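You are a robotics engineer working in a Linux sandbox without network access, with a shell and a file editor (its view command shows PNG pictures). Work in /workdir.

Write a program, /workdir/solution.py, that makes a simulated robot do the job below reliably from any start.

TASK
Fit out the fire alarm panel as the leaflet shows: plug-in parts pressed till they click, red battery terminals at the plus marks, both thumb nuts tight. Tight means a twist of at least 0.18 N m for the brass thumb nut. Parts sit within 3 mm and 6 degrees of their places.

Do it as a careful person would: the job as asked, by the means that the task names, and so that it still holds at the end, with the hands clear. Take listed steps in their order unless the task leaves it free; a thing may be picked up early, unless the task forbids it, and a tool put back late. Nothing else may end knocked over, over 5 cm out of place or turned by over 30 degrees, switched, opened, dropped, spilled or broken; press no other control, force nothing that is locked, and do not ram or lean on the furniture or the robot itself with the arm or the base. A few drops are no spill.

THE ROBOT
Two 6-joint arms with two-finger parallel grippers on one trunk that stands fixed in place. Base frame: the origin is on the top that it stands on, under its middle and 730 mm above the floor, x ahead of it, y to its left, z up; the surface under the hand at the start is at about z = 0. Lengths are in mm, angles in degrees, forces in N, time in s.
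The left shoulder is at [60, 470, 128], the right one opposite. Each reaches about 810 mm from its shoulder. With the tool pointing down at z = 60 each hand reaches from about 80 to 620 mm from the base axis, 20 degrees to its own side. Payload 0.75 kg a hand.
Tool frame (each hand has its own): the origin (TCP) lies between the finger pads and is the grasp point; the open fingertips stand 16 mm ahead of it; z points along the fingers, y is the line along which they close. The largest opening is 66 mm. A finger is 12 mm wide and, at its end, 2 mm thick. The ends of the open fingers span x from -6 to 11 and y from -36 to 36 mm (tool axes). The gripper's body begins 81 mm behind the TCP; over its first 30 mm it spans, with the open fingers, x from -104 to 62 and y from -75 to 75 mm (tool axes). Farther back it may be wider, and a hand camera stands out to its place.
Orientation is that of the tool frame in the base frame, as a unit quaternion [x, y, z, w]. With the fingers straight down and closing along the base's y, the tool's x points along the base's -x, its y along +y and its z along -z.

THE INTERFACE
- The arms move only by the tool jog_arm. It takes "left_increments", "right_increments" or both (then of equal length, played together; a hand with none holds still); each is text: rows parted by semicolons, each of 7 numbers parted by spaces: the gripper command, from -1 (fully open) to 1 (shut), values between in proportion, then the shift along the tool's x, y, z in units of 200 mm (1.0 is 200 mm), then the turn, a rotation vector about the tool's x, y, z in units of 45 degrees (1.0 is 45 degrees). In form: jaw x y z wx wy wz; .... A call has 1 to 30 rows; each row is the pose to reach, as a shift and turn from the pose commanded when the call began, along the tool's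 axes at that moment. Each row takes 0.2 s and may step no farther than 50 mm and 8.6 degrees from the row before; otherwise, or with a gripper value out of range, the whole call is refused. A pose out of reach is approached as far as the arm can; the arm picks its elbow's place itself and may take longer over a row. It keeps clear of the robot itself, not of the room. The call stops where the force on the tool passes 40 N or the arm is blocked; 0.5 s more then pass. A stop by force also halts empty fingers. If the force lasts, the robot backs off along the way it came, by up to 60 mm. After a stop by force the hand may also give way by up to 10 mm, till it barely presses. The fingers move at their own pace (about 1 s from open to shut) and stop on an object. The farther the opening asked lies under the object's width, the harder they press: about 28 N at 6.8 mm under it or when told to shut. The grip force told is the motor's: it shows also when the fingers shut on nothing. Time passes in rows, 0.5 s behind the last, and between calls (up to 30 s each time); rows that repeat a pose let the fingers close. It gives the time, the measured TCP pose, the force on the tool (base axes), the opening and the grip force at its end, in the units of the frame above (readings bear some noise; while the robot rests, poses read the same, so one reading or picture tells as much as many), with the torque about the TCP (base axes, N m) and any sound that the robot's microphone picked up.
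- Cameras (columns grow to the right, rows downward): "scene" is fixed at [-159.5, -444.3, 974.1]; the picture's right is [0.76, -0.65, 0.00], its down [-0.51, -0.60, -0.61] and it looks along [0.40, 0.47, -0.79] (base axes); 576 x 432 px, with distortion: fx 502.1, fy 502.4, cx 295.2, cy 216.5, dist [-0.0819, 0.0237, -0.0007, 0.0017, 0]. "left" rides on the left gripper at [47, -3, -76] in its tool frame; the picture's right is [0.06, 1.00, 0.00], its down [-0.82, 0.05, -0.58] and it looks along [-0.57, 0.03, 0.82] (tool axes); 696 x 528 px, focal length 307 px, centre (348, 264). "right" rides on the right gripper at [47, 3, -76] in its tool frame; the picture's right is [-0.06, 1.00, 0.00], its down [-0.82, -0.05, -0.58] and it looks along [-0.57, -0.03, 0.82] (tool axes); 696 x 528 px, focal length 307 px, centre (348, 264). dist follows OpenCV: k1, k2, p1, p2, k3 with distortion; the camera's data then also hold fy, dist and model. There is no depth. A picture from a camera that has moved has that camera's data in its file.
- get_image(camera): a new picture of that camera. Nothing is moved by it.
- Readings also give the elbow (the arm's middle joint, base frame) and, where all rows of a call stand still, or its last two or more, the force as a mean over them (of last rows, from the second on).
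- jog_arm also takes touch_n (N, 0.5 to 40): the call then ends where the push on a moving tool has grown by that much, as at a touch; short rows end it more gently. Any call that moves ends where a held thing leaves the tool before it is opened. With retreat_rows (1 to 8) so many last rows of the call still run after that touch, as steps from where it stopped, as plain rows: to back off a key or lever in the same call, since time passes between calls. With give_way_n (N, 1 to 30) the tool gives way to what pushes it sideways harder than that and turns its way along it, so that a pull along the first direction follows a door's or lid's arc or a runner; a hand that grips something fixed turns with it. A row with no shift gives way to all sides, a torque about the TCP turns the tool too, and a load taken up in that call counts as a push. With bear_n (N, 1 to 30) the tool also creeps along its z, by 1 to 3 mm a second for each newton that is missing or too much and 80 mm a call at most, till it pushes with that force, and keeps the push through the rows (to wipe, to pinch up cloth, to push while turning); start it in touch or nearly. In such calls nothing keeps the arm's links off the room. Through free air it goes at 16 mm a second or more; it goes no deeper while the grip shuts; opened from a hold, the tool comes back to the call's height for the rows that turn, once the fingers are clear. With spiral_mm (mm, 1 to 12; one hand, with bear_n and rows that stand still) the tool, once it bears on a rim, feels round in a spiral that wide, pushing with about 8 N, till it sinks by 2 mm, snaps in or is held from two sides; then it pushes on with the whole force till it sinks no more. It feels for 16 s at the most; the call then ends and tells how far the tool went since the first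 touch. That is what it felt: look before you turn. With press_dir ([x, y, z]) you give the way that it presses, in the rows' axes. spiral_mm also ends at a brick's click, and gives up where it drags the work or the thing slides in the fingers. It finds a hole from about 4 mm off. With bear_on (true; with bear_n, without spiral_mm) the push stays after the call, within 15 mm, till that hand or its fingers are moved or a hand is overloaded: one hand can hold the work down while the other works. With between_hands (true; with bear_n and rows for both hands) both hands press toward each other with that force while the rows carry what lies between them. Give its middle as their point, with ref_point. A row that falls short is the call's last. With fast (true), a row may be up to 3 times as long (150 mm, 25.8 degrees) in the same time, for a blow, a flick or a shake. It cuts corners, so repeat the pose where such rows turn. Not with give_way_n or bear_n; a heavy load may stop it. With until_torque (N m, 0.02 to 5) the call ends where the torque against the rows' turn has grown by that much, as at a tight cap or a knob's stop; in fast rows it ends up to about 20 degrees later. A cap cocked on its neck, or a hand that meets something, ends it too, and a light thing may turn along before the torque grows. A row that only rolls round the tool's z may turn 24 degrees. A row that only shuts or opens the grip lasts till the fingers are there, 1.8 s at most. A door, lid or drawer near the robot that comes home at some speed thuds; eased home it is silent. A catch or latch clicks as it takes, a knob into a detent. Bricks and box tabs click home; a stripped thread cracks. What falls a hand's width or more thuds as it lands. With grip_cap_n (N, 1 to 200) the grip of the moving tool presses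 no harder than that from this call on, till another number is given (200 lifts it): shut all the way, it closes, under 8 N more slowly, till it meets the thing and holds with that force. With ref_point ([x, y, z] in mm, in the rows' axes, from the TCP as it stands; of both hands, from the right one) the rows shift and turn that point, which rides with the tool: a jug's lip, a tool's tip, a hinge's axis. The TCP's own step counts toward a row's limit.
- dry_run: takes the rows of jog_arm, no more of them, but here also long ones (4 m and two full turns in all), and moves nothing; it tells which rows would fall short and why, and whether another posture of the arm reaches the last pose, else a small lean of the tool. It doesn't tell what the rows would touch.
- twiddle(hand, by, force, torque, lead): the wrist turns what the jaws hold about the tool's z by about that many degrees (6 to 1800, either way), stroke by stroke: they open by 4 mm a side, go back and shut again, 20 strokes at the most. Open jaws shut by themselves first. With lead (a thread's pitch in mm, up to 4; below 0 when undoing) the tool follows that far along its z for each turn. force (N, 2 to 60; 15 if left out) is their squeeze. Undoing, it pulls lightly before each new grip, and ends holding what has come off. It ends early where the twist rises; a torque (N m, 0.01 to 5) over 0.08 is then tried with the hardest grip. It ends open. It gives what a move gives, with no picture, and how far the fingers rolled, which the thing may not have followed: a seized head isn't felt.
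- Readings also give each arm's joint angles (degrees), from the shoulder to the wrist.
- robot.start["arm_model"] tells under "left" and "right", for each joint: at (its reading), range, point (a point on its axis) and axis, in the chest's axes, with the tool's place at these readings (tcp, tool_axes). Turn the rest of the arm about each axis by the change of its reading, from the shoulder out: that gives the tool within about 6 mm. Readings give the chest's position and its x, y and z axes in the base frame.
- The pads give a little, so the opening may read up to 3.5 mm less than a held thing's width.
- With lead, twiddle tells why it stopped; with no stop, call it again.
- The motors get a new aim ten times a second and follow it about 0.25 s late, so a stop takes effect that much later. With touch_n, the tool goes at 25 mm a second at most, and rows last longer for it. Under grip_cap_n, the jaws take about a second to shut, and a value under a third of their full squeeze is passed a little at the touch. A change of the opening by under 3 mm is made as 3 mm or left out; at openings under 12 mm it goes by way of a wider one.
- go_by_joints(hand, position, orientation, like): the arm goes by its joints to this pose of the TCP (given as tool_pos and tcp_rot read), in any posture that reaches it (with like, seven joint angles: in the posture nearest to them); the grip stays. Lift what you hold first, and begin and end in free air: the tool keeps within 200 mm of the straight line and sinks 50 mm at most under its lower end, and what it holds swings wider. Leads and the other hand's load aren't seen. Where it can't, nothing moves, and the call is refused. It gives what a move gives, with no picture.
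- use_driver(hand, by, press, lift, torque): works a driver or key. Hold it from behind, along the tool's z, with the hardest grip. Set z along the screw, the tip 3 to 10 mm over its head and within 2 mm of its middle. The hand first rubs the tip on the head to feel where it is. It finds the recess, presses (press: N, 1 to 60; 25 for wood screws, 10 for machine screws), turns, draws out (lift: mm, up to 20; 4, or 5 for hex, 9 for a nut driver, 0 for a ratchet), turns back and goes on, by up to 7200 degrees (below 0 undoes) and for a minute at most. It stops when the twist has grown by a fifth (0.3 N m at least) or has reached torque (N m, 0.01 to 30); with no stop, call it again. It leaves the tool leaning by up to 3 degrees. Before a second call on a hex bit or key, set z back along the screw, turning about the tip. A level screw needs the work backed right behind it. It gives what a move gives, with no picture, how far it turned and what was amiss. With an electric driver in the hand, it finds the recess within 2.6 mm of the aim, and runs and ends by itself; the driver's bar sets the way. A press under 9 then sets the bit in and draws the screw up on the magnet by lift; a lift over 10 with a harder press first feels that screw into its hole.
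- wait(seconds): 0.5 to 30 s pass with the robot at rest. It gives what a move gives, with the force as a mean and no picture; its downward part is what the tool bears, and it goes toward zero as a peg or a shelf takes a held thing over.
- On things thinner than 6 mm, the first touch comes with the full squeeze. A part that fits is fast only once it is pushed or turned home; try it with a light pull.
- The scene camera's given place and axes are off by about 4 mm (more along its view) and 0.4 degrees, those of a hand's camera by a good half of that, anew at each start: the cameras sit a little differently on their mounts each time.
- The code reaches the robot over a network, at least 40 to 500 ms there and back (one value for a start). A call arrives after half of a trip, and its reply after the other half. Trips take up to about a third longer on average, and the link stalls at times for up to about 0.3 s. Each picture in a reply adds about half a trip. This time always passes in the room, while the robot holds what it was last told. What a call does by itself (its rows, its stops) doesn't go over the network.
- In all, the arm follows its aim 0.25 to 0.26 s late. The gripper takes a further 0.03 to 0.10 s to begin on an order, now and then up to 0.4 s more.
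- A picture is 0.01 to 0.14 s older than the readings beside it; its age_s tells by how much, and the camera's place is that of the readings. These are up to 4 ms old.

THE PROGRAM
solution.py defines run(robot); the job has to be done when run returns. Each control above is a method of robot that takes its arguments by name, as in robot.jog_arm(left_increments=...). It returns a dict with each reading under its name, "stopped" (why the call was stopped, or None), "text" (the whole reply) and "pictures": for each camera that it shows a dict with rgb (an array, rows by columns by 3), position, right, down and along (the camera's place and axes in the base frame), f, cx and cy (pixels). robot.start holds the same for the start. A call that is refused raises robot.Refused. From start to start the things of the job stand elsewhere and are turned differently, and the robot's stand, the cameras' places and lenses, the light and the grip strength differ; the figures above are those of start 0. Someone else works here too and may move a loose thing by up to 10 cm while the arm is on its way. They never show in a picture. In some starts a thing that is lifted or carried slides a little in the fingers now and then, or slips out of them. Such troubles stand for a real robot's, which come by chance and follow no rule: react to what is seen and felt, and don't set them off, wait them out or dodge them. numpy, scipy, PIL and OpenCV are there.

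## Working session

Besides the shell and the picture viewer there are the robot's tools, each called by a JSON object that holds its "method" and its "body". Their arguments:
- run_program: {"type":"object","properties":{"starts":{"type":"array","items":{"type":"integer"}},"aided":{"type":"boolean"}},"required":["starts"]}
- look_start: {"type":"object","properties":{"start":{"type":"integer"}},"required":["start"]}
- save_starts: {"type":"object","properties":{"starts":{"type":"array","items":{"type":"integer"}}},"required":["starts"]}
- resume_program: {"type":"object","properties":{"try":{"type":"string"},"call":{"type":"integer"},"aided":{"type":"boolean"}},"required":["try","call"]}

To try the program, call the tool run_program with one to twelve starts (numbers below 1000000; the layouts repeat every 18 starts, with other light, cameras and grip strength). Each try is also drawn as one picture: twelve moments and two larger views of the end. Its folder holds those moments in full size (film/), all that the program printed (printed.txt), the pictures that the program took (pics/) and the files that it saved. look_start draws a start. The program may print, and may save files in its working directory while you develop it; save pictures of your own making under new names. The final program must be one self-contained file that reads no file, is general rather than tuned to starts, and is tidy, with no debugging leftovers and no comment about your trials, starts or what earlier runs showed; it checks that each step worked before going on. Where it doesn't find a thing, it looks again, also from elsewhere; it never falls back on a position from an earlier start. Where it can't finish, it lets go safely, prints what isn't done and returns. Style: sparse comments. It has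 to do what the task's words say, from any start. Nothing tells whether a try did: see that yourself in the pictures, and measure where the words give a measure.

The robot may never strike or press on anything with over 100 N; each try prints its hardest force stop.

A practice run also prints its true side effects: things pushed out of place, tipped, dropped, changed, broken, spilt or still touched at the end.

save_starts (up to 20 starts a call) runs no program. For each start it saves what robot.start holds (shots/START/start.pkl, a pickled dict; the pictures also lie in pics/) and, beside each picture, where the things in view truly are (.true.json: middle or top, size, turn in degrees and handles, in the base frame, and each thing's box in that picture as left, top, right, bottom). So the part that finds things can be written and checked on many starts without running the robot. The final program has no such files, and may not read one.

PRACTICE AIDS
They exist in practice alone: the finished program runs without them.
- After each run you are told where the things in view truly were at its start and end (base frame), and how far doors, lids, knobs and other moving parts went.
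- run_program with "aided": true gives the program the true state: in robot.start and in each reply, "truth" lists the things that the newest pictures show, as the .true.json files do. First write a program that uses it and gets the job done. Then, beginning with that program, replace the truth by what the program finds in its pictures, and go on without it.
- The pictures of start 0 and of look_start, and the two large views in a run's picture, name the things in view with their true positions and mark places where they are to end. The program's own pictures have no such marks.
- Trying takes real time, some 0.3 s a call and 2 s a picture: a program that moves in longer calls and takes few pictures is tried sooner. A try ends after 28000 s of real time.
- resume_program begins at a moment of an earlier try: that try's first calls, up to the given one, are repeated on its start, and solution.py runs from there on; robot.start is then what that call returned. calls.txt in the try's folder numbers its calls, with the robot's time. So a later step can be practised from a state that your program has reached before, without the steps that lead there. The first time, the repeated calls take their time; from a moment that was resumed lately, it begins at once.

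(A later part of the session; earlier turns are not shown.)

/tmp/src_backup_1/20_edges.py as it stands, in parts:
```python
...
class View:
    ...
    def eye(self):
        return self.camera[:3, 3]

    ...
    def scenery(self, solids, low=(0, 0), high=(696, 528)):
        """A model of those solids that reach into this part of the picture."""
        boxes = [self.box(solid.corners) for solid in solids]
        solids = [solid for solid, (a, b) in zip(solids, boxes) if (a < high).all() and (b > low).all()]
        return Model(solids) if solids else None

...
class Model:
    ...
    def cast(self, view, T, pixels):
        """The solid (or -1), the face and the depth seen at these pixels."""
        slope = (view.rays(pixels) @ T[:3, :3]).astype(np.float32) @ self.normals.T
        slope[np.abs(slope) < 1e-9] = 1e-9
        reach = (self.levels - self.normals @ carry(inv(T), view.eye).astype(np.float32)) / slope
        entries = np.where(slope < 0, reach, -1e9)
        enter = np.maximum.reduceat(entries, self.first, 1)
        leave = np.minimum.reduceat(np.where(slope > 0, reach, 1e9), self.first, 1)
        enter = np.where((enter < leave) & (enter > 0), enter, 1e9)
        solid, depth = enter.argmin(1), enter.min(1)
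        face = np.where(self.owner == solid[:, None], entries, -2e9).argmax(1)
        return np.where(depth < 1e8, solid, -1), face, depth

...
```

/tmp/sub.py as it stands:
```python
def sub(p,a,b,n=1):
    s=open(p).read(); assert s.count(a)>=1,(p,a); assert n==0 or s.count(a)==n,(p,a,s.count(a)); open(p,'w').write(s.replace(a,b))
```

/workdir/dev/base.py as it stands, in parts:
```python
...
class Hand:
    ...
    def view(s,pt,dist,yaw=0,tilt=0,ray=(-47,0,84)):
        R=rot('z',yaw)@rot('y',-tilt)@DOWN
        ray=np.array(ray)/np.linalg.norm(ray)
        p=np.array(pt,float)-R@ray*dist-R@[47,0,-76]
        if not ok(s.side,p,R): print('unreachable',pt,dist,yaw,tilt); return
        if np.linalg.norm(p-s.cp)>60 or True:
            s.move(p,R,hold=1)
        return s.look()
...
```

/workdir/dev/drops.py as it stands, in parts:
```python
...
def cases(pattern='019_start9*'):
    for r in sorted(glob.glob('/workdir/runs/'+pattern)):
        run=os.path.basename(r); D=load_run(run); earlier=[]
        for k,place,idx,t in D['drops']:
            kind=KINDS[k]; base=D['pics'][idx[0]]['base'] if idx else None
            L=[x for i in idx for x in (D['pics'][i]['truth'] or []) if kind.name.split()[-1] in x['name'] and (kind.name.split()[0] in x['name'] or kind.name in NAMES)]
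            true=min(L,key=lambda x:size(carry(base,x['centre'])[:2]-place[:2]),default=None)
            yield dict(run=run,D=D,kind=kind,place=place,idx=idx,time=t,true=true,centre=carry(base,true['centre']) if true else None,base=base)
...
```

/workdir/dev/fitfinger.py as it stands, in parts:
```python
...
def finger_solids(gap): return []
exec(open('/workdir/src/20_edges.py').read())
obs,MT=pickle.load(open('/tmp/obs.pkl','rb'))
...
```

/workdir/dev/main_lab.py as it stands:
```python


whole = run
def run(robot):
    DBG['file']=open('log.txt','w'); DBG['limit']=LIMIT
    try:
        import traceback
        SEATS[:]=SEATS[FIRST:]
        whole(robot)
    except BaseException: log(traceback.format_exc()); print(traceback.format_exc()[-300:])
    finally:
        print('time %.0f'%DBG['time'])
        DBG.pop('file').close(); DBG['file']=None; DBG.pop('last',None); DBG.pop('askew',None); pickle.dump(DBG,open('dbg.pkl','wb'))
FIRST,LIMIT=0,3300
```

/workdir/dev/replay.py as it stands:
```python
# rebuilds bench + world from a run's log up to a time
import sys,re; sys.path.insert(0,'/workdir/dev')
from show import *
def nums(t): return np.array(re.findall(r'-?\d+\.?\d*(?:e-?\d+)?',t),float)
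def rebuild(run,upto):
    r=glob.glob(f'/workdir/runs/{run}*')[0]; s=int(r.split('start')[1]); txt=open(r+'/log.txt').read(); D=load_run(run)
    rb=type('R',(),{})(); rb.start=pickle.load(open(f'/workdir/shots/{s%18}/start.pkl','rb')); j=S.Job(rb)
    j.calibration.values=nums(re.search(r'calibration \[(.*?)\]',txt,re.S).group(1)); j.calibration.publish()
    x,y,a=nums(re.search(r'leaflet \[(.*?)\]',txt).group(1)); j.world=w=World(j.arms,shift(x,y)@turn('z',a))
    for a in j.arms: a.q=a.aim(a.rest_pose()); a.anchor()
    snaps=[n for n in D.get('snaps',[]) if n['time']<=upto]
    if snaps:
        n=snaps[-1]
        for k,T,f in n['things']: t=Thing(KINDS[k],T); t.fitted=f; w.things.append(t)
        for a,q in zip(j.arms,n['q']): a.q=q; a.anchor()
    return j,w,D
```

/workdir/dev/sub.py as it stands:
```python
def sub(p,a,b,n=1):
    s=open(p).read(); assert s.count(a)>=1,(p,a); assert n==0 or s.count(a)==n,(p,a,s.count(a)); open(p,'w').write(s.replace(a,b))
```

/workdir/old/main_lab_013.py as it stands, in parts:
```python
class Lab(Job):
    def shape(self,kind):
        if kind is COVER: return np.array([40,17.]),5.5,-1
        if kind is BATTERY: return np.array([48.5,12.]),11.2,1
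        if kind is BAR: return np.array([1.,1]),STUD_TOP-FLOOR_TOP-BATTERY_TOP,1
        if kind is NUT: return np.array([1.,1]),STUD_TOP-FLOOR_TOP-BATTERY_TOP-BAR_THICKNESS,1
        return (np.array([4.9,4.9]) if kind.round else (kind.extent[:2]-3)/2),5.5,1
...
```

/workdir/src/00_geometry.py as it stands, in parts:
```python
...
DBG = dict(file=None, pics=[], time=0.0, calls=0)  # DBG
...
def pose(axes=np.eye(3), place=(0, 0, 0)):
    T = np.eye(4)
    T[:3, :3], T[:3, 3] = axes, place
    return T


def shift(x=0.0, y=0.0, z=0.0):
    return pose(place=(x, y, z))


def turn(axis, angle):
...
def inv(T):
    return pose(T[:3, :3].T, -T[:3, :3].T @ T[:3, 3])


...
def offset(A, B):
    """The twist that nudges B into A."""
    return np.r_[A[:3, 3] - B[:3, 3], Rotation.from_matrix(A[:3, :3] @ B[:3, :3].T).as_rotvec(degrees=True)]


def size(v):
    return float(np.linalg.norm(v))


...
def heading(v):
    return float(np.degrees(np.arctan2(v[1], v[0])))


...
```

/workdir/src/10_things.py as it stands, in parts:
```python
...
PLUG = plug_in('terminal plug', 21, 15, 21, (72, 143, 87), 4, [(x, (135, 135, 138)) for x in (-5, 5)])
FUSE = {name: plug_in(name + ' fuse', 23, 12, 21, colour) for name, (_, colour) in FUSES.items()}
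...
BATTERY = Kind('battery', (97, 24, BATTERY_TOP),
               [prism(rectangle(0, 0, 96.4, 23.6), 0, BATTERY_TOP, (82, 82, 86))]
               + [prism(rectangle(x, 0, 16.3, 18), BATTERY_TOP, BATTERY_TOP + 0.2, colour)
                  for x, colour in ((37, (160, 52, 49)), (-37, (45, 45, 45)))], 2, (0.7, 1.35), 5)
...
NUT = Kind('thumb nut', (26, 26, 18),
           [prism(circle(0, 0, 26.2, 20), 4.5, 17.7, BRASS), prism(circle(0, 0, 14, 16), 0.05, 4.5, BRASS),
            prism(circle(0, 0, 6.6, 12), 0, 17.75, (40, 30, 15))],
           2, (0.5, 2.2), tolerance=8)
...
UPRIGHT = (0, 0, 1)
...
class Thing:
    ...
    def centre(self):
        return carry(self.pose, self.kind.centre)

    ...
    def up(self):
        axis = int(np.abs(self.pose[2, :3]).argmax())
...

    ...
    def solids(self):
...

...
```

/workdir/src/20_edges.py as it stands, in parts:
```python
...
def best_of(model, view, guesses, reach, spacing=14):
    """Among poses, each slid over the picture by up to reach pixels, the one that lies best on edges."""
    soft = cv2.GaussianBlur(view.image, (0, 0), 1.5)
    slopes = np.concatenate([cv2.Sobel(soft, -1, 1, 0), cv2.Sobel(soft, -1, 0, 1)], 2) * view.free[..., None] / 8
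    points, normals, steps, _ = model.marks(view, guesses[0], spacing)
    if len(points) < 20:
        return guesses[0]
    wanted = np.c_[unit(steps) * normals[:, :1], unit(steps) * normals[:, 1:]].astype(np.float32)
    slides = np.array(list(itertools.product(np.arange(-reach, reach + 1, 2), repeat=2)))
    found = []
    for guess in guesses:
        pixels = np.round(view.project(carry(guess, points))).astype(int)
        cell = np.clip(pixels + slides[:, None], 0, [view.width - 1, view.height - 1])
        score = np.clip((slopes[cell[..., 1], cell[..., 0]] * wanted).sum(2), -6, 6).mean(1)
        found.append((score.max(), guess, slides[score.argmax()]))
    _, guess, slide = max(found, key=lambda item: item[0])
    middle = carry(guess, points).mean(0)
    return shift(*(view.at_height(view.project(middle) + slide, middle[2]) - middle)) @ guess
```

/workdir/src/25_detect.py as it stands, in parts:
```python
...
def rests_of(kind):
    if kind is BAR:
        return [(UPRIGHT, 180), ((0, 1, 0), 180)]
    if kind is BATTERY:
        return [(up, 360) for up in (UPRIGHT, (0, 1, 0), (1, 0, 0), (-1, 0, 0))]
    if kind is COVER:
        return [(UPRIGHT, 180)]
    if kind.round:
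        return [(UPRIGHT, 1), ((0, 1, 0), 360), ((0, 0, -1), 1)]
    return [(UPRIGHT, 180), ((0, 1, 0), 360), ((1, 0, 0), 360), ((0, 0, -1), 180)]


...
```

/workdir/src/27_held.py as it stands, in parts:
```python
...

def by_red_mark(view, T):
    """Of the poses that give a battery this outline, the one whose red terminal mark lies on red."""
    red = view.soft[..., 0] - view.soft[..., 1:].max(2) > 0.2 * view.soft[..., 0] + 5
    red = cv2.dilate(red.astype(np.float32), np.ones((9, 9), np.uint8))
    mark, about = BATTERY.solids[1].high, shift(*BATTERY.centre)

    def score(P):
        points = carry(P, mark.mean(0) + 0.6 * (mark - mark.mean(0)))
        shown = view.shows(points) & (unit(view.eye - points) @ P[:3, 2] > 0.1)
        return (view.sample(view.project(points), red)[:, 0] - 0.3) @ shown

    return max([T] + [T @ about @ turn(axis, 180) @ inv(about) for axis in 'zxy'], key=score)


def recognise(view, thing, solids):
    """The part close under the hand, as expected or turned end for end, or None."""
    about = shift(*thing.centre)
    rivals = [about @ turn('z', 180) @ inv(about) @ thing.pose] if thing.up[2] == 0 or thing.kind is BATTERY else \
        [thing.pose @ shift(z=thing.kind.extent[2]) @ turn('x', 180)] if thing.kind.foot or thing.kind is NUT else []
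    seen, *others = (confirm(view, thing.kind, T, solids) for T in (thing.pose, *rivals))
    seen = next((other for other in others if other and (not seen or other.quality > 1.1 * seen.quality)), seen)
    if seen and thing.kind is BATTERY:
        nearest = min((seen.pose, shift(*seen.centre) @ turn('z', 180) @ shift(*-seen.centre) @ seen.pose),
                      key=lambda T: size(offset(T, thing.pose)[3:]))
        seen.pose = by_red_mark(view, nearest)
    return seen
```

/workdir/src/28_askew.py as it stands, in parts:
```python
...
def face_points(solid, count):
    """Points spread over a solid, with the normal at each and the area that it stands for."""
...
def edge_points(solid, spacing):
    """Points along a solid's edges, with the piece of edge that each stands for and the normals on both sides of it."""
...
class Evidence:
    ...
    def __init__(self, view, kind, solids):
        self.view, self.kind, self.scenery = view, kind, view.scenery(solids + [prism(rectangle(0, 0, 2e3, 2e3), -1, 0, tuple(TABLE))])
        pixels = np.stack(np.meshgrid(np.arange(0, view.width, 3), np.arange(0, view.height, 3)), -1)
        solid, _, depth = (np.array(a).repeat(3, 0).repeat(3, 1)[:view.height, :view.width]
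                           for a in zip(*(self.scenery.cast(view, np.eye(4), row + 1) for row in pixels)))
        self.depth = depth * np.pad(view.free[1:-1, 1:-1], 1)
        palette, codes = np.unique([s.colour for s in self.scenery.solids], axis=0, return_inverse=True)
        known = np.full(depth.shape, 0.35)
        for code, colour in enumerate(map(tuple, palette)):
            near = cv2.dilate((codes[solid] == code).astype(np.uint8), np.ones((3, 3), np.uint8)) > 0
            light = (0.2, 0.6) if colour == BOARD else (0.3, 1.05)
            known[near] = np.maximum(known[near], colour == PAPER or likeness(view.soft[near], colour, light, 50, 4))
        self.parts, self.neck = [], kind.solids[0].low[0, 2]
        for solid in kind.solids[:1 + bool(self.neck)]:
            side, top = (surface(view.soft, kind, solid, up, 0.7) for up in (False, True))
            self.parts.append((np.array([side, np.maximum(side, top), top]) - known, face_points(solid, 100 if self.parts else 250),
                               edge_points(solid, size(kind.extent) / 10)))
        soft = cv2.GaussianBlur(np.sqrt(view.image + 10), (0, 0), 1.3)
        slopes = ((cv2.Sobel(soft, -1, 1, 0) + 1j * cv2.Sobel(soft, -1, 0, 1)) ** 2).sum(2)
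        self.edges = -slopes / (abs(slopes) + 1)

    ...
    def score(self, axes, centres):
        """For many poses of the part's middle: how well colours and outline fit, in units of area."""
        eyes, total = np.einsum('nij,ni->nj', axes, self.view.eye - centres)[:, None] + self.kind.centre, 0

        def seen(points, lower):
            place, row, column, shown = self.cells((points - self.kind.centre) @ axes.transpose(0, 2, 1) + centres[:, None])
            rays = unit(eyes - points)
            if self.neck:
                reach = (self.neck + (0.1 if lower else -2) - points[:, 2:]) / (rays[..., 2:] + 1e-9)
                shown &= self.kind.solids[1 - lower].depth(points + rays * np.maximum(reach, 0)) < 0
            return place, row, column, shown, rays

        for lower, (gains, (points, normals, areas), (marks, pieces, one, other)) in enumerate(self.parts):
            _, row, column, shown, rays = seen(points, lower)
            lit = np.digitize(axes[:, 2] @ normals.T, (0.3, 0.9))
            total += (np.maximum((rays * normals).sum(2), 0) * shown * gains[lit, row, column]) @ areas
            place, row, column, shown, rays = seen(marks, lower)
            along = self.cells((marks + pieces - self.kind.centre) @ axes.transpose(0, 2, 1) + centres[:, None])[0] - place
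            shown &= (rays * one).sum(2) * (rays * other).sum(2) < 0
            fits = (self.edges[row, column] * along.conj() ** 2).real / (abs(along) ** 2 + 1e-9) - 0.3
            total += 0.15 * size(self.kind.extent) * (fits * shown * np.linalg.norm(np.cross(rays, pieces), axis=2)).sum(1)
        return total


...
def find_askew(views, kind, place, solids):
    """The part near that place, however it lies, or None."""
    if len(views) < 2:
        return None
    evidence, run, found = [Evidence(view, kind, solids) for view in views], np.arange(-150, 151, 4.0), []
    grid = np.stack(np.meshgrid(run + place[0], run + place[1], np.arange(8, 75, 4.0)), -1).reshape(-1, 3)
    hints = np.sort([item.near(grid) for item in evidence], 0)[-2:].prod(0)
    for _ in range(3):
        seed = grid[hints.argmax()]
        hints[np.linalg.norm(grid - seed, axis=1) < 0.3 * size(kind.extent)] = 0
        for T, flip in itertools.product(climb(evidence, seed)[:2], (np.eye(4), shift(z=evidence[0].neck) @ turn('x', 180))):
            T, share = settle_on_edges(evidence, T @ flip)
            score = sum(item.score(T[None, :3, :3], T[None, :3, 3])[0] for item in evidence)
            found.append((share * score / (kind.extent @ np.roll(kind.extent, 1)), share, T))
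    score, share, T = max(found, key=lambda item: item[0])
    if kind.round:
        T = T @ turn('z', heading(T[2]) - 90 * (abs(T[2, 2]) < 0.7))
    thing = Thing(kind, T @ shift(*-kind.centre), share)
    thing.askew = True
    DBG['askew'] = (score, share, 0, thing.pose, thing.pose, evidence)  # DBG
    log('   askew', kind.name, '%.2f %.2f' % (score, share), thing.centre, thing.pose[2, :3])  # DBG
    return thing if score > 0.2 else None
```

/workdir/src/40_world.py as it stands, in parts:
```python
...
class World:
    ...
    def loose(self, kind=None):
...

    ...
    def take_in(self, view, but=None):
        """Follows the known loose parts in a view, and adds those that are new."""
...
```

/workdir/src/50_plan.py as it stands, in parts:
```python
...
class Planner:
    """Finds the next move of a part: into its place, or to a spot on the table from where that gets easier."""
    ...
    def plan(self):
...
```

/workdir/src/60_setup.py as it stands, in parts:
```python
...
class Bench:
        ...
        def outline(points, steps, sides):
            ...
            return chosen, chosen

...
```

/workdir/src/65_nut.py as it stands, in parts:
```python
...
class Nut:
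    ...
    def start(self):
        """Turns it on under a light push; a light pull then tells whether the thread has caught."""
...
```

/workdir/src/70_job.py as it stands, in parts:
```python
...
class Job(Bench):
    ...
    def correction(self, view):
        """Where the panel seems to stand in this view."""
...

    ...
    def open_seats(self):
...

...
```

```bash
cd /workdir && ls runs | tail -14; grep -n "TOSSED\|LOST\|hover\|TROUBLE\|new battery\|askew" runs/020_start1851*/log.txt | tail -75 | cut -c1-170
```

```text
019_start908
019_start909
020_start1842
020_start1843
020_start1844
020_start1845
020_start1846
020_start1847
020_start1848
020_start1849
020_start1850
020_start1851
020_start1852
020_start1853
533:1284/567    askew green zone module 1.66 0.96 [ 71.24 112.08  24.76] [ 0.01  1.   -0.01]
540:1328/574    askew green zone module 1.72 0.98 [ 71.22 111.99  24.46] [ 0.    1.   -0.02]
554:1383/589    hover 111 0.84 [-0.6  -1.68 -2.29  0.36  0.03 -0.27]
564:1412/602    hover 113 0.73 [ 0.86 -0.14 -0.29  0.22 -0.2   0.07]
585:1462/621    hover 116 0.89 [-0.28  0.5  -1.   -0.05  0.11 -0.1 ]
595:1489/633    hover 118 0.88 [1.49 1.6  1.09 0.13 0.23 0.03]
615:1540/652    hover 121 0.85 [ 0.94 -2.57 -0.78 -0.44  0.27 -0.15]
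625:1572/665    hover 123 0.67 [-1.36  1.69 -0.38  0.14 -0.04  0.65]
646:1612/685    hover 126 0.57 [-1.46 -1.73  0.83  0.67  0.82  0.08]
658:1648/700    hover 128 0.26 [-1.72  2.39  1.33  0.58  0.68  0.07]
680:1704/720    hover 131 0.87 [0.21 0.31 1.6  0.19 0.89 0.33]
699:1737/738    hover 135 0.80 [-0.77  2.22  0.2   0.25 -0.43 -0.34]
707:1754/746 TOSSED battery [  55.31 -171.63  161.38]
708:1754/746 TROUBLE tossed
709:1754/746 LOST battery [  55.31 -171.63  161.38] [ 0.09 -1.   -0.4 ]
722:1786/758    askew battery 0.16 0.63 [  67.85 -205.15  -20.72] [ 0.76 -0.52  0.39]
780:1989/817    new battery [  81.97 -193.06   12.  ] (0, 1, 0) 0.47 []
783:2000/819    hover 166 None None
784:2000/819 TROUBLE the battery is not where it was
797:2026/832    askew battery 0.00 0.00 [ -51.99 -362.41   -9.86] [ 0.99  0.09 -0.12]
812:2079/847    new battery [  62.75 -241.93   12.  ] (0, 1, 0) 0.74 []
815:2089/849    hover 179 0.58 [ 0.92  4.48  0.46  0.1  -0.06 -0.15]
825:2136/864    hover 181 0.87 [ -2.73   0.84   1.05 179.03  -0.37   2.31]
826:2136/864 TROUBLE the battery is not where it was
829:2143/867    hover 182 0.87 [-0.08 -0.34  0.47 -0.9  -1.41 -0.06]
839:2175/880    hover 184 None None
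840:2175/880 TROUBLE the battery is not where it was
853:2206/894    askew battery 0.01 0.53 [ -44.55 -479.35  -50.52] [-0.83  0.44 -0.35]
878:2298/919    new battery [  59.61 -284.72   26.  ] (0, 0, 1) 0.42 []
881:2308/921    hover 201 None None
882:2308/921 TROUBLE the battery is not where it was
885:2320/924    new battery [  59.24 -285.45   26.  ] (0, 0, 1) 0.42 []
888:2334/926    hover 203 None None
889:2334/926 TROUBLE the battery is not where it was
902:2367/940    askew battery 0.05 0.57 [-175.34 -428.81   70.05] [0.71 0.65 0.28]
959:2571/1001    new battery [  59.52 -284.83   26.  ] (0, 0, 1) 0.43 []
962:2581/1003    hover 232 None None
963:2581/1003    new battery [  58.35 -291.84   48.5 ] (1, 0, 0) 0.50 []
964:2581/1003 TROUBLE the battery is not where it was
967:2594/1006    hover 233 None None
968:2594/1006 TROUBLE the battery is not where it was
975:2615/1013    new battery [  59.24 -284.96   26.  ] (0, 0, 1) 0.44 []
978:2627/1015    hover 237 None None
979:2627/1015 TROUBLE the battery is not where it was
992:2660/1028    askew battery 0.00 0.00 [ -95.29 -398.78    3.88] [ 0.85  0.32 -0.42]
997:2681/1032    new battery [  60.47 -285.87   26.  ] (0, 0, 1) 0.48 []
1000:2689/1034    hover 246 None None
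1001:2689/1034 TROUBLE the battery is not where it was
1014:2723/1048    askew battery -0.00 0.43 [-113.89 -458.26  -33.28] [-0.41 -0.63 -0.66]
1065:2927/1105    new battery [  59.33 -284.96   26.  ] (0, 0, 1) 0.44 []
1068:2936/1107    hover 272 None None
1069:2936/1107 TROUBLE the battery is not where it was
1074:2954/1112    new battery [  59.17 -286.74   26.  ] (0, 0, 1) 0.45 []
1077:2969/1115    hover 275 None None
1078:2969/1115 TROUBLE the battery is not where it was
1091:3007/1129    askew battery 0.00 0.63 [-140.5 -482.7  -26.8] [-0.28 -0.38 -0.88]
1142:3218/1185    new battery [  59.68 -284.67   26.  ] (0, 0, 1) 0.43 []
1145:3229/1187    hover 301 None None
1146:3229/1187 TROUBLE the battery is not where it was
1151:3245/1192    new battery [  59.11 -287.13   26.  ] (0, 0, 1) 0.46 []
1154:3261/1195    hover 304 None None
1155:3261/1195 TROUBLE the battery is not where it was
1168:3299/1209    askew battery 0.01 0.81 [-137.95 -476.2   -37.96] [ 0.94 -0.3  -0.16]
1219:3504/1265    new battery [  59.3  -284.94   26.  ] (0, 0, 1) 0.43 []
1222:3516/1267    hover 330 None None
1223:3516/1267    new battery [  56.86 -291.04   48.5 ] (1, 0, 0) 0.53 []
1224:3516/1267 TROUBLE the battery is not where it was
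1227:3527/1270    hover 331 None None
1228:3527/1270 TROUBLE the battery is not where it was
1235:3546/1277    new battery [  59.45 -284.85   26.  ] (0, 0, 1) 0.45 []
1238:3556/1279    hover 335 None None
1239:3556/1279 TROUBLE the battery is not where it was
1244:3571/1284    new battery [  59.08 -286.99   26.  ] (0, 0, 1) 0.46 []
1247:3585/1287    hover 338 None None
1248:3585/1287 TROUBLE the battery is not where it was
```

```bash
cd /workdir && for s in 1845 1848; do echo == $s; grep -n "TOSSED\|LOST\|TROUBLE\|askew\| new " runs/020_start$s*/log.txt | awk -F/ '{print}' | tail -28 | cut -c1-150; done
```

```text
== 1845
157:401/160 TROUBLE the terminal plug is not where it was
171:449/175    askew terminal plug 1.06 0.89 [-250.11   21.4    10.72] [-0.   -0.01  1.  ]
179:499/183    askew terminal plug 0.95 0.87 [-250.78   21.21   12.07] [0.01 0.   1.  ]
226:615/230    new thumb nut [-264.23  -20.01    9.  ] (0, 0, 1) 0.66 []
244:665/252 TOSSED brown fuse [-79.09  67.07  84.61]
245:665/252 TROUBLE tossed
246:665/252 LOST brown fuse [-79.09  67.07  84.61] [-1.33  1.98 -0.3 ]
249:669/255    new brown fuse [-183.3   76.8   11.5] (1, 0, 0) 0.90 []
359:917/379 TOSSED purple fuse [-43.65 152.22  82.81]
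360:917/379 TROUBLE tossed
361:917/379 LOST purple fuse [-43.65 152.22  82.81] [-1.33  1.98 -0.4 ]
364:923/382    new purple fuse [-40.8 172.4  10.5] (0, 0, 1) 0.51 []
367:927/384    new purple fuse [-40.68 172.67  10.5 ] (0, 0, 1) 0.54 []
370:932/386    new purple fuse [-41.08 172.65  10.5 ] (0, 0, 1) 0.58 []
373:936/388    new purple fuse [-40.85 172.97  10.5 ] (0, 0, 1) 0.57 []
376:940/390    new purple fuse [-40.85 172.54  10.5 ] (0, 0, 1) 0.55 []
379:944/392    new purple fuse [-40.76 172.73  10.5 ] (0, 0, 1) 0.59 []
382:948/394    new purple fuse [-40.77 172.66  10.5 ] (0, 0, 1) 0.55 []
385:952/396    new purple fuse [-40.74 172.79  10.5 ] (0, 0, 1) 0.59 []
388:957/398    new purple fuse [-40.71 172.42  10.5 ] (0, 0, 1) 0.52 []
391:960/400    new purple fuse [-41.21 172.62  10.5 ] (0, 0, 1) 0.56 []
394:965/402    new purple fuse [-40.91 172.59  10.5 ] (0, 0, 1) 0.59 []
397:969/404    new purple fuse [-40.99 172.86  10.5 ] (0, 0, 1) 0.55 []
400:973/406    new purple fuse [-40.75 172.73  10.5 ] (0, 0, 1) 0.57 []
403:977/408    new purple fuse [-41.11 172.74  10.5 ] (0, 0, 1) 0.56 []
406:981/410    new purple fuse [-40.94 172.58  10.5 ] (0, 0, 1) 0.57 []
409:985/412    new purple fuse [-41.15 172.7   10.5 ] (0, 0, 1) 0.58 []
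412:989/414    new purple fuse [-40.77 172.38  10.5 ] (0, 0, 1) 0.55 []
== 1848
33:61/29    new battery [  51.81 -231.94   26.  ] (0, 0, 1) 0.75 []
34:61/29    new thumb nut [-175.53 -108.05    9.  ] (0, 0, 1) 0.68 []
35:61/29    new clamp bar [ 169.88 -317.12    4.85] (0, 0, 1) 0.59 []
44:111/37    new red zone module [-204.66  280.92    9.  ] (0, 1, 0) 0.95 []
45:111/37    new brown fuse [-228.24  386.28    6.  ] (0, 1, 0) 0.91 []
76:185/73 TOSSED terminal plug [-84.48   0.5   76.21]
77:185/73 TROUBLE tossed
78:185/73 LOST terminal plug [-84.48   0.5   76.21] [-3.03  3.68 -0.7 ]
83:195/78    new terminal plug [-113.32    1.38   10.5 ] (0, 0, 1) 0.46 []
165:381/167 TROUBLE the hand does not get to the terminal plug
202:459/203    new terminal plug [-113.81   -0.03   10.5 ] (0, 0, 1) 0.51 []
206:473/205    new terminal plug [-113.84   -0.26   10.5 ] (0, 0, 1) 0.52 []
209:480/207    new terminal plug [-113.84   -0.08   10.5 ] (0, 0, 1) 0.54 []
212:484/209    new terminal plug [-113.88    0.07   10.5 ] (0, 0, 1) 0.56 []
215:490/211    new terminal plug [-113.7     0.16   10.5 ] (0, 0, 1) 0.53 []
218:495/213    new terminal plug [-113.67    0.01   10.5 ] (0, 0, 1) 0.52 []
221:500/215    new terminal plug [-113.85    0.27   10.5 ] (0, 0, 1) 0.59 []
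224:506/217    new terminal plug [-113.76    0.11   10.5 ] (0, 0, 1) 0.57 []
227:511/219    new terminal plug [-113.87    0.05   10.5 ] (0, 0, 1) 0.56 []
230:517/221    new terminal plug [-113.86   -0.3    10.5 ] (0, 0, 1) 0.50 []
233:522/223    new terminal plug [-113.55    0.28   10.5 ] (0, 0, 1) 0.52 []
236:527/225    new terminal plug [-113.94   -0.05   10.5 ] (0, 0, 1) 0.54 []
239:532/227    new terminal plug [-113.78    0.16   10.5 ] (0, 0, 1) 0.54 []
242:539/229    new terminal plug [-113.38    0.09   10.5 ] (0, 0, 1) 0.55 []
245:544/231    new terminal plug [-113.92    0.     10.5 ] (0, 0, 1) 0.56 []
248:549/233    new terminal plug [-113.76    0.18   10.5 ] (0, 0, 1) 0.57 []
251:554/235    new terminal plug [-113.86   -0.25   10.5 ] (0, 0, 1) 0.53 []
254:560/237    new terminal plug [-113.64    0.07   10.5 ] (0, 0, 1) 0.54 []
```

```bash
cd /workdir && export OMP_NUM_THREADS=1 OPENBLAS_NUM_THREADS=1; sed -n '806,845p' runs/020_start1851*/log.txt | cut -c1-220; python3 dev/show.py 020_start1851 f 179 181 182 183 184 201 232 233 237
```

```text
2058/840    way 0 1.0
2061/842 survey right [ 109.42 -265.48  170.17] 5.0 ['battery']
2061/842    way 0 1.0
2066/843    way 0 1.0
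2072/845 survey right [-217.92  -21.87  170.17] 4.4 ['battery']
2072/845    way 0 1.0
2079/847    new battery [  62.75 -241.93   12.  ] (0, 1, 0) 0.74 []
2079/847 PLAN battery right cost 1.2 52.0 66.0 [  62.75 -241.93   12.  ] (0, 1, 0) -> [  81.  -286.    48.5] False [ 23.  53.  51.  16. 109.  25.] [ 41.  45.  70. -36. 106. 137.]
2079/847    way 5 1.0
2089/849    hover 179 0.58 [ 0.92  4.48  0.46  0.1  -0.06 -0.15]
2094/850       settle [-0.53  0.44  0.25  0.19  0.22 -0.21]
2094/850    at grip [-0.53  0.44  0.25  0.19  0.22 -0.21] [-1.4  -0.28 -0.3 ]
2096/851    gap 51.7 52.0
2097/852    way 3 1.0
2107/855    in hand 180 0.83 [-0.2   0.45  0.4  -0.24  0.3   0.09] 0.98
2110/856       settle [-0.02  1.   -0.95  0.03 -0.01 -0.07]
2112/857    put [-0.6  -0.44  0.9  -0.23 -0.37 -0.06] [-0.49  0.91  3.1 ]
2116/860 PLAN battery right cost 1.0 24.0 38.0 [  55.  -286.    48.5] (1, 0, 0) -> [  30. -286.    0.] False [ 35.   7. 126. -55.  26. -95.] [  13.   47.   68.   30.  110. -147.]
2116/860    way 5 1.0
2136/864    hover 181 0.87 [ -2.73   0.84   1.05 179.03  -0.37   2.31]
2136/864 TROUBLE the battery is not where it was
2140/865 PLAN battery right cost 4.1 24.0 38.0 [  52.28 -285.06   48.5 ] (-1, 0, 0) -> [  55. -286.    0.] False [ 35.   7. 127. -55.  27. -94.] [ 45.  18. 124. -78.  48. 131.]
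2140/865    way 0 1.0
2143/867    hover 182 0.87 [-0.08 -0.34  0.47 -0.9  -1.41 -0.06]
2148/868       settle [ 0.83  0.44 -0.4  -0.43  0.04  0.26]
2148/868    at grip [ 0.83  0.44 -0.4  -0.43  0.04  0.26] [0.71 0.79 1.  ]
2149/869    gap 23.6 24.0
2150/870    way 2 1.0
2160/873    in hand 183 0.96 [ 0.25  0.52  1.45  0.29 -1.57 -0.19] 0.96
2163/874       settle [-0.37  1.21 -1.19  0.11  0.13 -0.08]
2164/875    put [ 2.28 -0.93  4.99  0.41 -0.06  0.3 ] [-6.12 -1.43 12.7 ]
2169/878 PLAN battery right cost 1.9 24.0 38.0 [  55. -286.   26.] (0, 0, 1) -> [   0.  -125.     4.1] True [19. 28. 85.  9. 75. 39.] [40. 38. 67.  9. 83. 41.]
2169/878    way 4 1.0
2175/880    hover 184 None None
2175/880 TROUBLE the battery is not where it was
2178/881 survey right [  19.43 -264.49  170.17] 188.5 ['battery']
2178/881    way 0 1.0
2182/883 survey right [  19.43 -264.49  170.17] 81.3 ['battery']
2182/883    way 0 1.0
2185/885 survey right [ 109.42 -265.48  170.17] 27.2 ['battery']
```

View /tmp/m.png

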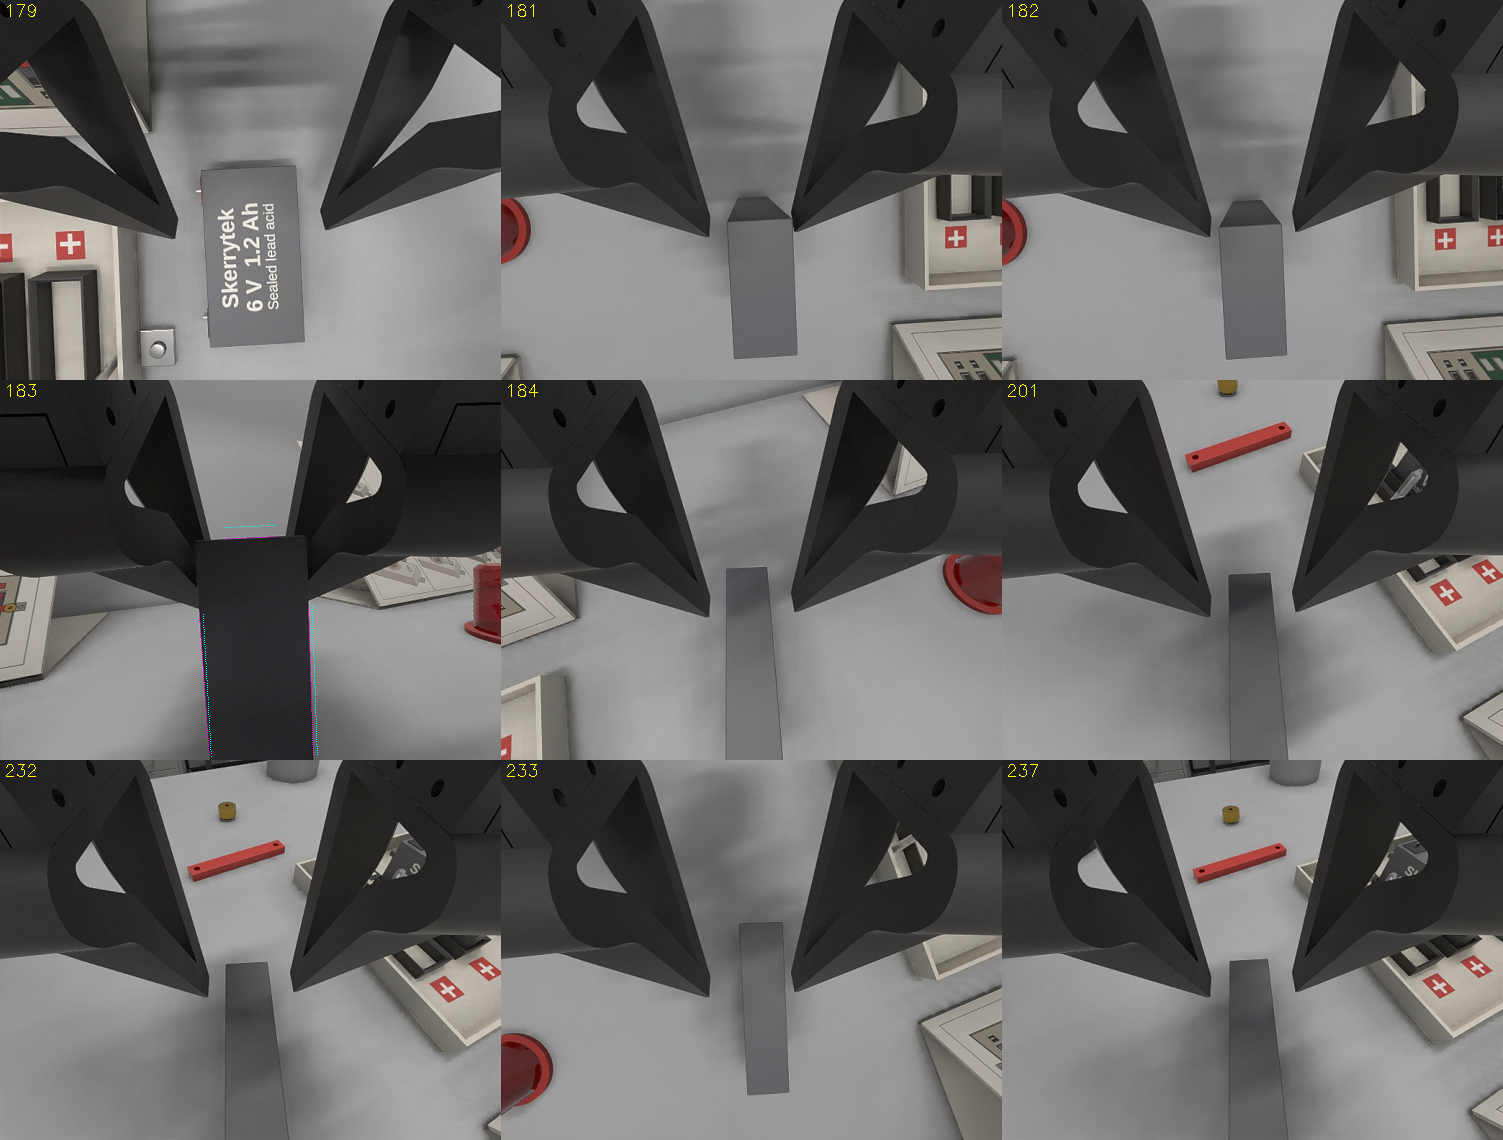

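```bash
cd /workdir && export OMP_NUM_THREADS=1 OPENBLAS_NUM_THREADS=1; cat > /tmp/t.py <<'E'
import sys,time; sys.path.insert(0,'/workdir/dev')
from replay import *
for run,tm,kind in (('020_start1845',930,FUSE['purple']),('020_start1848',475,PLUG)):
    j,w,D=rebuild(run,tm)
    kind_,seat=j.open_seats()[0]
    th=w.loose(kind); print(run,kind_.name,[(t.centre.round(1),t.up,round(heading(t.pose[:3,0]))) for t in th])
    t=th[0]
    for askew in (False,True):
        t.askew=askew
        for care in (1,.6,.3):
            t0=time.time(); P=Planner(w,t,seat,(),care); p=P.plan()
            print(askew,care,len(P.endings),p and (round(p.cost,1),p.arm.side,p.width,p.opening,p.goal[:3,3],(t.pose@p.grip)[:3,2],(t.pose@p.grip)[:3,3]),'%.1fs'%(time.time()-t0))
E
python3 /tmp/t.py; grep -n "No hand\|hover.*None" runs/020_start18{42,43,44,46,47,49,53}*/{printed,log}.txt | cut -c1-150 | head -40
```

```text
020_start1845 purple fuse [(array([-40.7, 172.7,  10.5]), (0, 0, 1), -6)]
False 1 16 None 0.3s
False 0.6 16 None 0.4s
False 0.3 16 None 0.3s
True 1 16 (np.float64(1.4), 'left', np.float64(12.0), np.float64(26.0), array([-45., 264.,   0.]), array([ 0.,  0., -1.]), array([-33.81, 171.97,  26.73])) 1.8s
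True 0.6 16 (np.float64(0.7), 'left', np.float64(12.0), np.float64(26.0), array([-45., 264.,   0.]), array([ 0.,  0., -1.]), array([-38.39, 172.44,  26.73])) 1.7s
True 0.3 16 (np.float64(0.7), 'left', np.float64(12.0), np.float64(26.0), array([-45., 264.,   0.]), array([ 0.,  0., -1.]), array([-38.39, 172.44,  26.73])) 1.7s
020_start1848 terminal plug [(array([-113.8,   -0.3,   10.5]), (0, 0, 1), 62)]
False 1 16 None 0.3s
False 0.6 16 None 0.3s
False 0.3 16 None 0.3s
True 1 16 (np.float64(3.4), 'left', np.float64(21.0), np.float64(29.0), array([-170.,   39.,    0.]), array([ 0.15, -0.08, -0.98]), array([-120.46,    3.29,   30.25])) 1.8s
True 0.6 16 (np.float64(2.9), 'left', np.float64(21.0), np.float64(35.0), array([-170.,   39.,    0.]), array([ 0.,  0., -1.]), array([-118.51,    2.24,   30.32])) 2.1s
True 0.3 16 (np.float64(2.2), 'left', np.float64(21.0), np.float64(35.0), array([-170.,   39.,    0.]), array([ 0.,  0., -1.]), array([-118.51,    2.24,   30.32])) 2.3s
runs/020_start1844/log.txt:232:617/237    hover 54 None None
runs/020_start1847/printed.txt:8:No hand can take the clamp bar as it seems to lie; looking again.
runs/020_start1847/log.txt:660:1481/700    hover 122 None None
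runs/020_start1847/log.txt:687:1533/722    hover 129 None None
runs/020_start1847/log.txt:701:1573/735    hover 134 None None
runs/020_start1853/printed.txt:3:No hand can take the terminal plug as it seems to lie; looking again.
runs/020_start1853/printed.txt:5:No hand can take the terminal plug as it seems to lie; looking again.
```

```bash
cd /workdir && export OMP_NUM_THREADS=1 OPENBLAS_NUM_THREADS=1; cat dev/t_askew.py; cat dev/t_smoke.py | head -40; /usr/bin/time -v python3 dev/t_askew.py 3 2>&1 | grep -i "maximum res\|Elapsed\|^[0-9]"; python3 - <<'E'
import resource,numpy,scipy.spatial.transform,cv2
print(resource.getrusage(resource.RUSAGE_SELF).ru_maxrss/1e3)
E
```

```text
import sys,time; sys.path.insert(0,'/workdir/dev')
from drops import *
from multiprocessing import Pool
C=list(cases())
def one(n):
    c=C[n]; j,w,D=rebuild(c['run'],c['time']+.1); vs=[vw(c['D']['pics'][i],'final') for i in c['idx']]; t0=time.time()
    kind=c['kind']; th=find_askew(vs,kind,c['place'],w.solids()); right,share,area,T,T0,ev=S.DBG['askew']; P=carry(T,kind.centre)
    err=None if c['centre'] is None else P-c['centre']
    txt='%2d %-18s %s right %.2f share %.2f area %.2f err %s tilt %.0f/%s fit-moved %s %.1fs'%(n,kind.name,'ok' if th else '--',right,share,area,err,np.degrees(np.arccos(T[2,2])),c['true'] and c['true']['tilt'],np.array([size(carry(T0,kind.centre)-P),size(offset(T,T0)[3:])]),time.time()-t0)
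    ims=[]
    for v,e in zip(vs,ev):
        u=v.project(P); R=45 if kind.extent[0]<40 else 65 if kind.extent[0]<60 else 120; k=80/R
        im=cv2.warpAffine(np.clip(v.image[...,::-1],0,255).astype(np.uint8),np.array([[k,0,80-u[0]*k],[0,k,80-u[1]*k]]),(160,160),flags=cv2.INTER_CUBIC)
        im=(255*(im/255)**.8).astype(np.uint8)
        for q in (v.project(carry(T,Model(kind.solids).marks(v,T,3.5/k*1.5)[0]))-u)*k+80: cv2.circle(im,tuple(np.round(q).astype(int)),0,(255,0,255) if 'red' not in kind.name and 'purple' not in kind.name else (0,255,255),-1)
        ims.append(im)
    im=np.hstack(ims); cv2.putText(im,'%d %s'%(n,'' if th else 'REJ'),(3,14),0,.5,(0,255,255),1)
    return txt,im,T
if __name__=='__main__':
    N=[int(a) for a in sys.argv[1:]] or range(len(C))
    with Pool(2) as p: R=p.map(one,N,1)
    for r in R: print(r[0])
    pickle.dump({n:r[2] for n,r in zip(N,R)},open('/tmp/askew.pkl','wb'))
    ims=[r[1] for r in R]
    while len(ims)%3: ims.append(ims[0]*0)
    for k in range(0,len(ims),30): cv2.imwrite('/tmp/m%d.png'%(k//30),np.vstack([np.hstack(ims[i:i+3]) for i in range(k,min(k+30,len(ims)),3)]))
import sys; sys.path.insert(0,'/workdir/dev')
from fake import *
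s=int(sys.argv[1]); j,r=fake_job(S.Lab if hasattr(S,'Lab') else S.Job,s); j.probe=True
S.DBG['file']=sys.stdout if 'v' in sys.argv else None
class V: index=0; gap=66
S.Arm.look=lambda self: V()
S.recognise=lambda view,thing,solids: Thing(thing.kind,thing.pose)
S.World.take_in=lambda *a: None
S.Job.see_grip=lambda *a: None
S.Job.line_up=lambda self,thing,plan: plan.goal
tk=S.Job.take
def take(self,thing,plan): r.width=plan.width; tk(self,thing,plan)
S.Job.take=take
jg=r.jog_arm
def jog(left_increments=None,right_increments=None,**k):
    side='left' if left_increments else 'right'; t=left_increments or right_increments
    rows=np.array([x.split() for x in t.split(';')],float); assert len(rows)<=30,len(rows)
    if np.abs(rows[:,1:6]).max()==0 and rows[:,6].any():
        assert np.abs(np.diff(np.r_[0,rows[:,6]*45])).max()<24
        stop='until_torque' in k and 'bear_n' not in k and (k['until_torque']>.15 or len(j.nuts)>1 and j.nuts[1].turns>5); r.T[side]=r.T[side]@turn('z',rows[-1,6]*45 if not stop else 5); r.t+=.2*len(rows)+.8; o=r.reply(side,rows[-1,0]); o['stopped']='torque' if stop else None; o[side+'_ft_torque']=np.array([0,0,.3]); return o
    if 'bear_n' in k: r.T[side]=r.T[side]@shift(z=8 if len(rows)<10 else 14 if len(rows)<12 else 20)
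    o=jg(left_increments,right_increments)
    if 'bear_n' not in k and len(rows)<8 and 0: pass
    o['text']='snap' if len(rows)<9 else ''; return o
r.jog_arm=jog
ph=S.Arm.push
def push(self,f):
    T=r.T[self.side]; ph(self,f); r.T[self.side]=T; self.read(r.reply(self.side,1,'snap')); self.ordered=T
S.Arm.push=push
for kind,seat in [SEATS[i] for i in (0,7,14,15,17,18,19)]:
    j.fit(kind,seat); print(kind.name,r.t,r.n)
j.tighten(); print(r.t,r.n); j.stand_clear()
78.996
```

```bash
cd /workdir && export OMP_NUM_THREADS=1 OPENBLAS_NUM_THREADS=1; cat > /tmp/mem.py <<'E'
import sys,time,resource,tracemalloc; sys.path.insert(0,'/workdir/dev')
from drops import *
C=list(cases())
rss=lambda: resource.getrusage(resource.RUSAGE_SELF).ru_maxrss/1e3
c=C[int(sys.argv[1])]; j,w,D=rebuild(c['run'],c['time']+.1); print('base',rss())
vs=[vw(c['D']['pics'][i],'final') for i in c['idx']]; print('views',rss())
tracemalloc.start(); t0=time.time()
w.take_in(vs[0]); print('take_in',tracemalloc.get_traced_memory()[1]/1e6,rss(),time.time()-t0); tracemalloc.reset_peak(); t0=time.time()
j.arms[0].base; vs[0].arm=j.arms[0]; vs[0].q=j.arms[0].q; vs[0].index=0; S.DBG['pics']=[{}]
j.correction(vs[0]); print('corr',tracemalloc.get_traced_memory()[1]/1e6,rss(),time.time()-t0); tracemalloc.reset_peak(); t0=time.time()
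th=find_askew(vs,c['kind'],c['place'],w.solids()); print(c['kind'].name,tracemalloc.get_traced_memory()[1]/1e6,rss(),time.time()-t0, th and th.centre)
E
python3 /tmp/mem.py 3; python3 /tmp/mem.py 33
```

```text
base 103.528
views 155.388
take_in 3.54275 157.692 1.037285566329956
corr 118.078059 327.652 3.1451902389526367
yellow zone module 154.447353 329.876 25.840240478515625 [-62.63  24.84  25.03]
base 103.592
views 155.324
take_in 4.913257 157.628 1.0565314292907715
corr 105.729356 309.332 2.6018595695495605
thumb nut 241.005588 427.448 36.074363470077515 [-34.07 -80.36  14.76]
```

```bash
cd /workdir && export OMP_NUM_THREADS=1 OPENBLAS_NUM_THREADS=1; cp -r src old/src_020b; python3 - <<'E'
import sys; sys.path.insert(0,'dev')
from sub import sub
sub('src/20_edges.py','''        """The solid (or -1), the face and the depth seen at these pixels."""
''','''        """The solid (or -1), the face and the depth seen at these pixels."""
        if len(pixels) * len(self.levels) > 3e5:
            return tuple(map(np.concatenate, zip(*(self.cast(view, T, half) for half in np.array_split(pixels, 2)))))
''')
sub('src/28_askew.py','''        solid, _, depth = (np.array(a).repeat(3, 0).repeat(3, 1)[:view.height, :view.width]
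                           for a in zip(*(self.scenery.cast(view, np.eye(4), row + 1) for row in pixels)))
''','''        solid, _, depth = (a.reshape(pixels.shape[:2]).repeat(3, 0).repeat(3, 1)[:view.height, :view.width]
                           for a in self.scenery.cast(view, np.eye(4), pixels.reshape(-1, 2) + 1))
''')
sub('src/28_askew.py','''            self.parts.append((np.array([side, np.maximum(side, top), top]) - known, face_points(solid, 100 if self.parts else 250),
                               edge_points(solid, size(kind.extent) / 10)))
''','''            gains = (np.array([side, np.maximum(side, top), top]) - known).astype(np.float32)
            self.parts.append((gains, face_points(solid, 100 if self.parts else 250), edge_points(solid, size(kind.extent) / 10)))
''')
sub('src/28_askew.py','''        """For many poses of the part's middle: how well colours and outline fit, in units of area."""
''','''        """For many poses of the part's middle: how well colours and outline fit, in units of area."""
        if len(axes) > 150:
            return np.concatenate([self.score(axes[i:i + 150], centres[i:i + 150]) for i in range(0, len(axes), 150)])
''')
sub('src/28_askew.py',"thing.pose, thing.pose, evidence)  # DBG","thing.pose, thing.pose, [None] * 3)  # DBG")
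E
dev/build.sh dev/main_lab.py; python3 /tmp/mem.py 3; python3 /tmp/mem.py 33
```

```text
base 103.492
views 155.388
take_in 3.542157 157.564 0.5928502082824707
corr 118.077866 327.54 2.1056325435638428
yellow zone module 71.509311 327.54 21.762139558792114 [-62.63  24.84  25.03]
base 103.72
views 155.572
take_in 4.914298 157.748 0.9331903457641602
corr 105.731164 309.488 2.7010672092437744
thumb nut 71.675218 309.488 31.430871963500977 [-34.07 -80.36  14.76]
```

```bash
cd /workdir && export OMP_NUM_THREADS=1 OPENBLAS_NUM_THREADS=1; python3 - <<'E'
import sys; sys.path.insert(0,'dev')
from sub import sub
sub('src/20_edges.py','''    slides = np.array(list(itertools.product(np.arange(-reach, reach + 1, 2), repeat=2)))
    found = []
    for guess in guesses:
''','''    run, found = np.arange(-reach, reach + 1, 2), []
    grid = np.array_split(np.array(list(itertools.product(run, run))), reach // 8 + 1)
    for guess, slides in itertools.product(guesses, grid):
''')
# battery poses
sub('src/25_detect.py','''        return [(up, 360) for up in (UPRIGHT, (0, 1, 0), (1, 0, 0), (-1, 0, 0))]
''','''        return [(up, 360) for up in (UPRIGHT, (0, 1, 0), (1, 0, 0), (-1, 0, 0))] + [((0, 0, -1), 180)]
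''')
sub('src/27_held.py','''def by_red_mark(view, T):''','''def flips(kind, T):
    """The poses that give a box the same outline."""
    return [T] + [T @ shift(*kind.centre) @ turn(axis, 180) @ shift(*-kind.centre) for axis in 'zxy']


def by_red_mark(view, T):''')
sub('src/27_held.py','''    mark, about = BATTERY.solids[1].high, shift(*BATTERY.centre)
''','''    mark = BATTERY.solids[1].high
''')
sub('src/27_held.py','''    return max([T] + [T @ about @ turn(axis, 180) @ inv(about) for axis in 'zxy'], key=score)
''','''    return max(flips(BATTERY, T), key=score)
''')
sub('src/27_held.py','''    rivals = [about @ turn('z', 180) @ inv(about) @ thing.pose] if thing.up[2] == 0 or thing.kind is BATTERY else \\
        [thing.pose @ shift(z=thing.kind.extent[2]) @ turn('x', 180)] if thing.kind.foot or thing.kind is NUT else []
''','''    if thing.kind is BATTERY:
        rivals = flips(BATTERY, thing.pose)[1:]
    elif thing.up[2] == 0:
        rivals = [about @ turn('z', 180) @ inv(about) @ thing.pose]
    else:
        rivals = flips(thing.kind, thing.pose)[2:3] if thing.kind.foot or thing.kind is NUT else []
''')
sub('src/27_held.py','''        nearest = min((seen.pose, shift(*seen.centre) @ turn('z', 180) @ shift(*-seen.centre) @ seen.pose),
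                      key=lambda T: size(offset(T, thing.pose)[3:]))
        seen.pose = by_red_mark(view, nearest)
''','''        seen.pose = by_red_mark(view, min(flips(BATTERY, seen.pose), key=lambda T: size(offset(T, thing.pose)[3:])))
''')
E
dev/build.sh dev/main_lab.py; python3 /tmp/mem.py 3; cat dev/t_hover3.py
```

```text
base 103.608
views 155.468
take_in 3.543279 157.772 1.1218540668487549
corr 31.494087 187.956 3.708522319793701
yellow zone module 71.511466 217.152 31.04061460494995 [-62.63  24.84  25.03]
# both hypotheses at every hover of some runs -> /tmp/hov_X.pkl
import sys; sys.path.insert(0,'/workdir/dev')
from replay import *
out=[]
for r in sorted(glob.glob('/workdir/runs/%s'%sys.argv[1])):
    run=os.path.basename(r); j,w,D=rebuild(run,0); L=open(r+'/log.txt').read().split('\n'); n=-1
    for l in L:
        if ' PLAN ' in l: t=int(l.split('/')[0]); name=' '.join(l.split(' cost')[0].split()[2:-1]); c=nums(l.split('[')[1].split(']')[0])
        if ' hover ' in l:
            i=int(l.split()[2]); sn=[s for s in D['snaps'] if s['time']<=t+0.6][-1]; w.things=[]
            for k,T,f in sn['things']: th=Thing(KINDS[k],T); th.fitted=f; w.things.append(th)
            th=min((x for x in w.things if x.kind.name==name),key=lambda x:size(x.centre-c))
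            if not (th.kind in (BATTERY,NUT) or 'None' in l or float(l.split()[3])<0.55): continue
            v=vw(D['pics'][i]); so=w.solids(th); ab=shift(*th.centre)
            rv=ab@turn('z',180)@inv(ab)@th.pose if th.up[2]==0 or th.kind is BATTERY else th.pose@shift(z=th.kind.extent[2])@turn('x',180)
            row=[]
            for T in (th.pose,rv):
                confirm(v,th.kind,T,so); sure,_,right,F=DBG['conf']; p=Patch(v,th.kind,carry(F,th.kind.centre),1,so,shade=0.5)
                cc=shift(*carry(F,th.kind.centre)); row+=[sure,right,p.judge(F)[0]-p.judge(cc@turn('z',180)@inv(cc)@F)[0] if th.kind is BATTERY else 0]
            print(run[-4:],i,name,th.up,l.split()[3],' '.join('%.2f'%x for x in row),flush=True)
```

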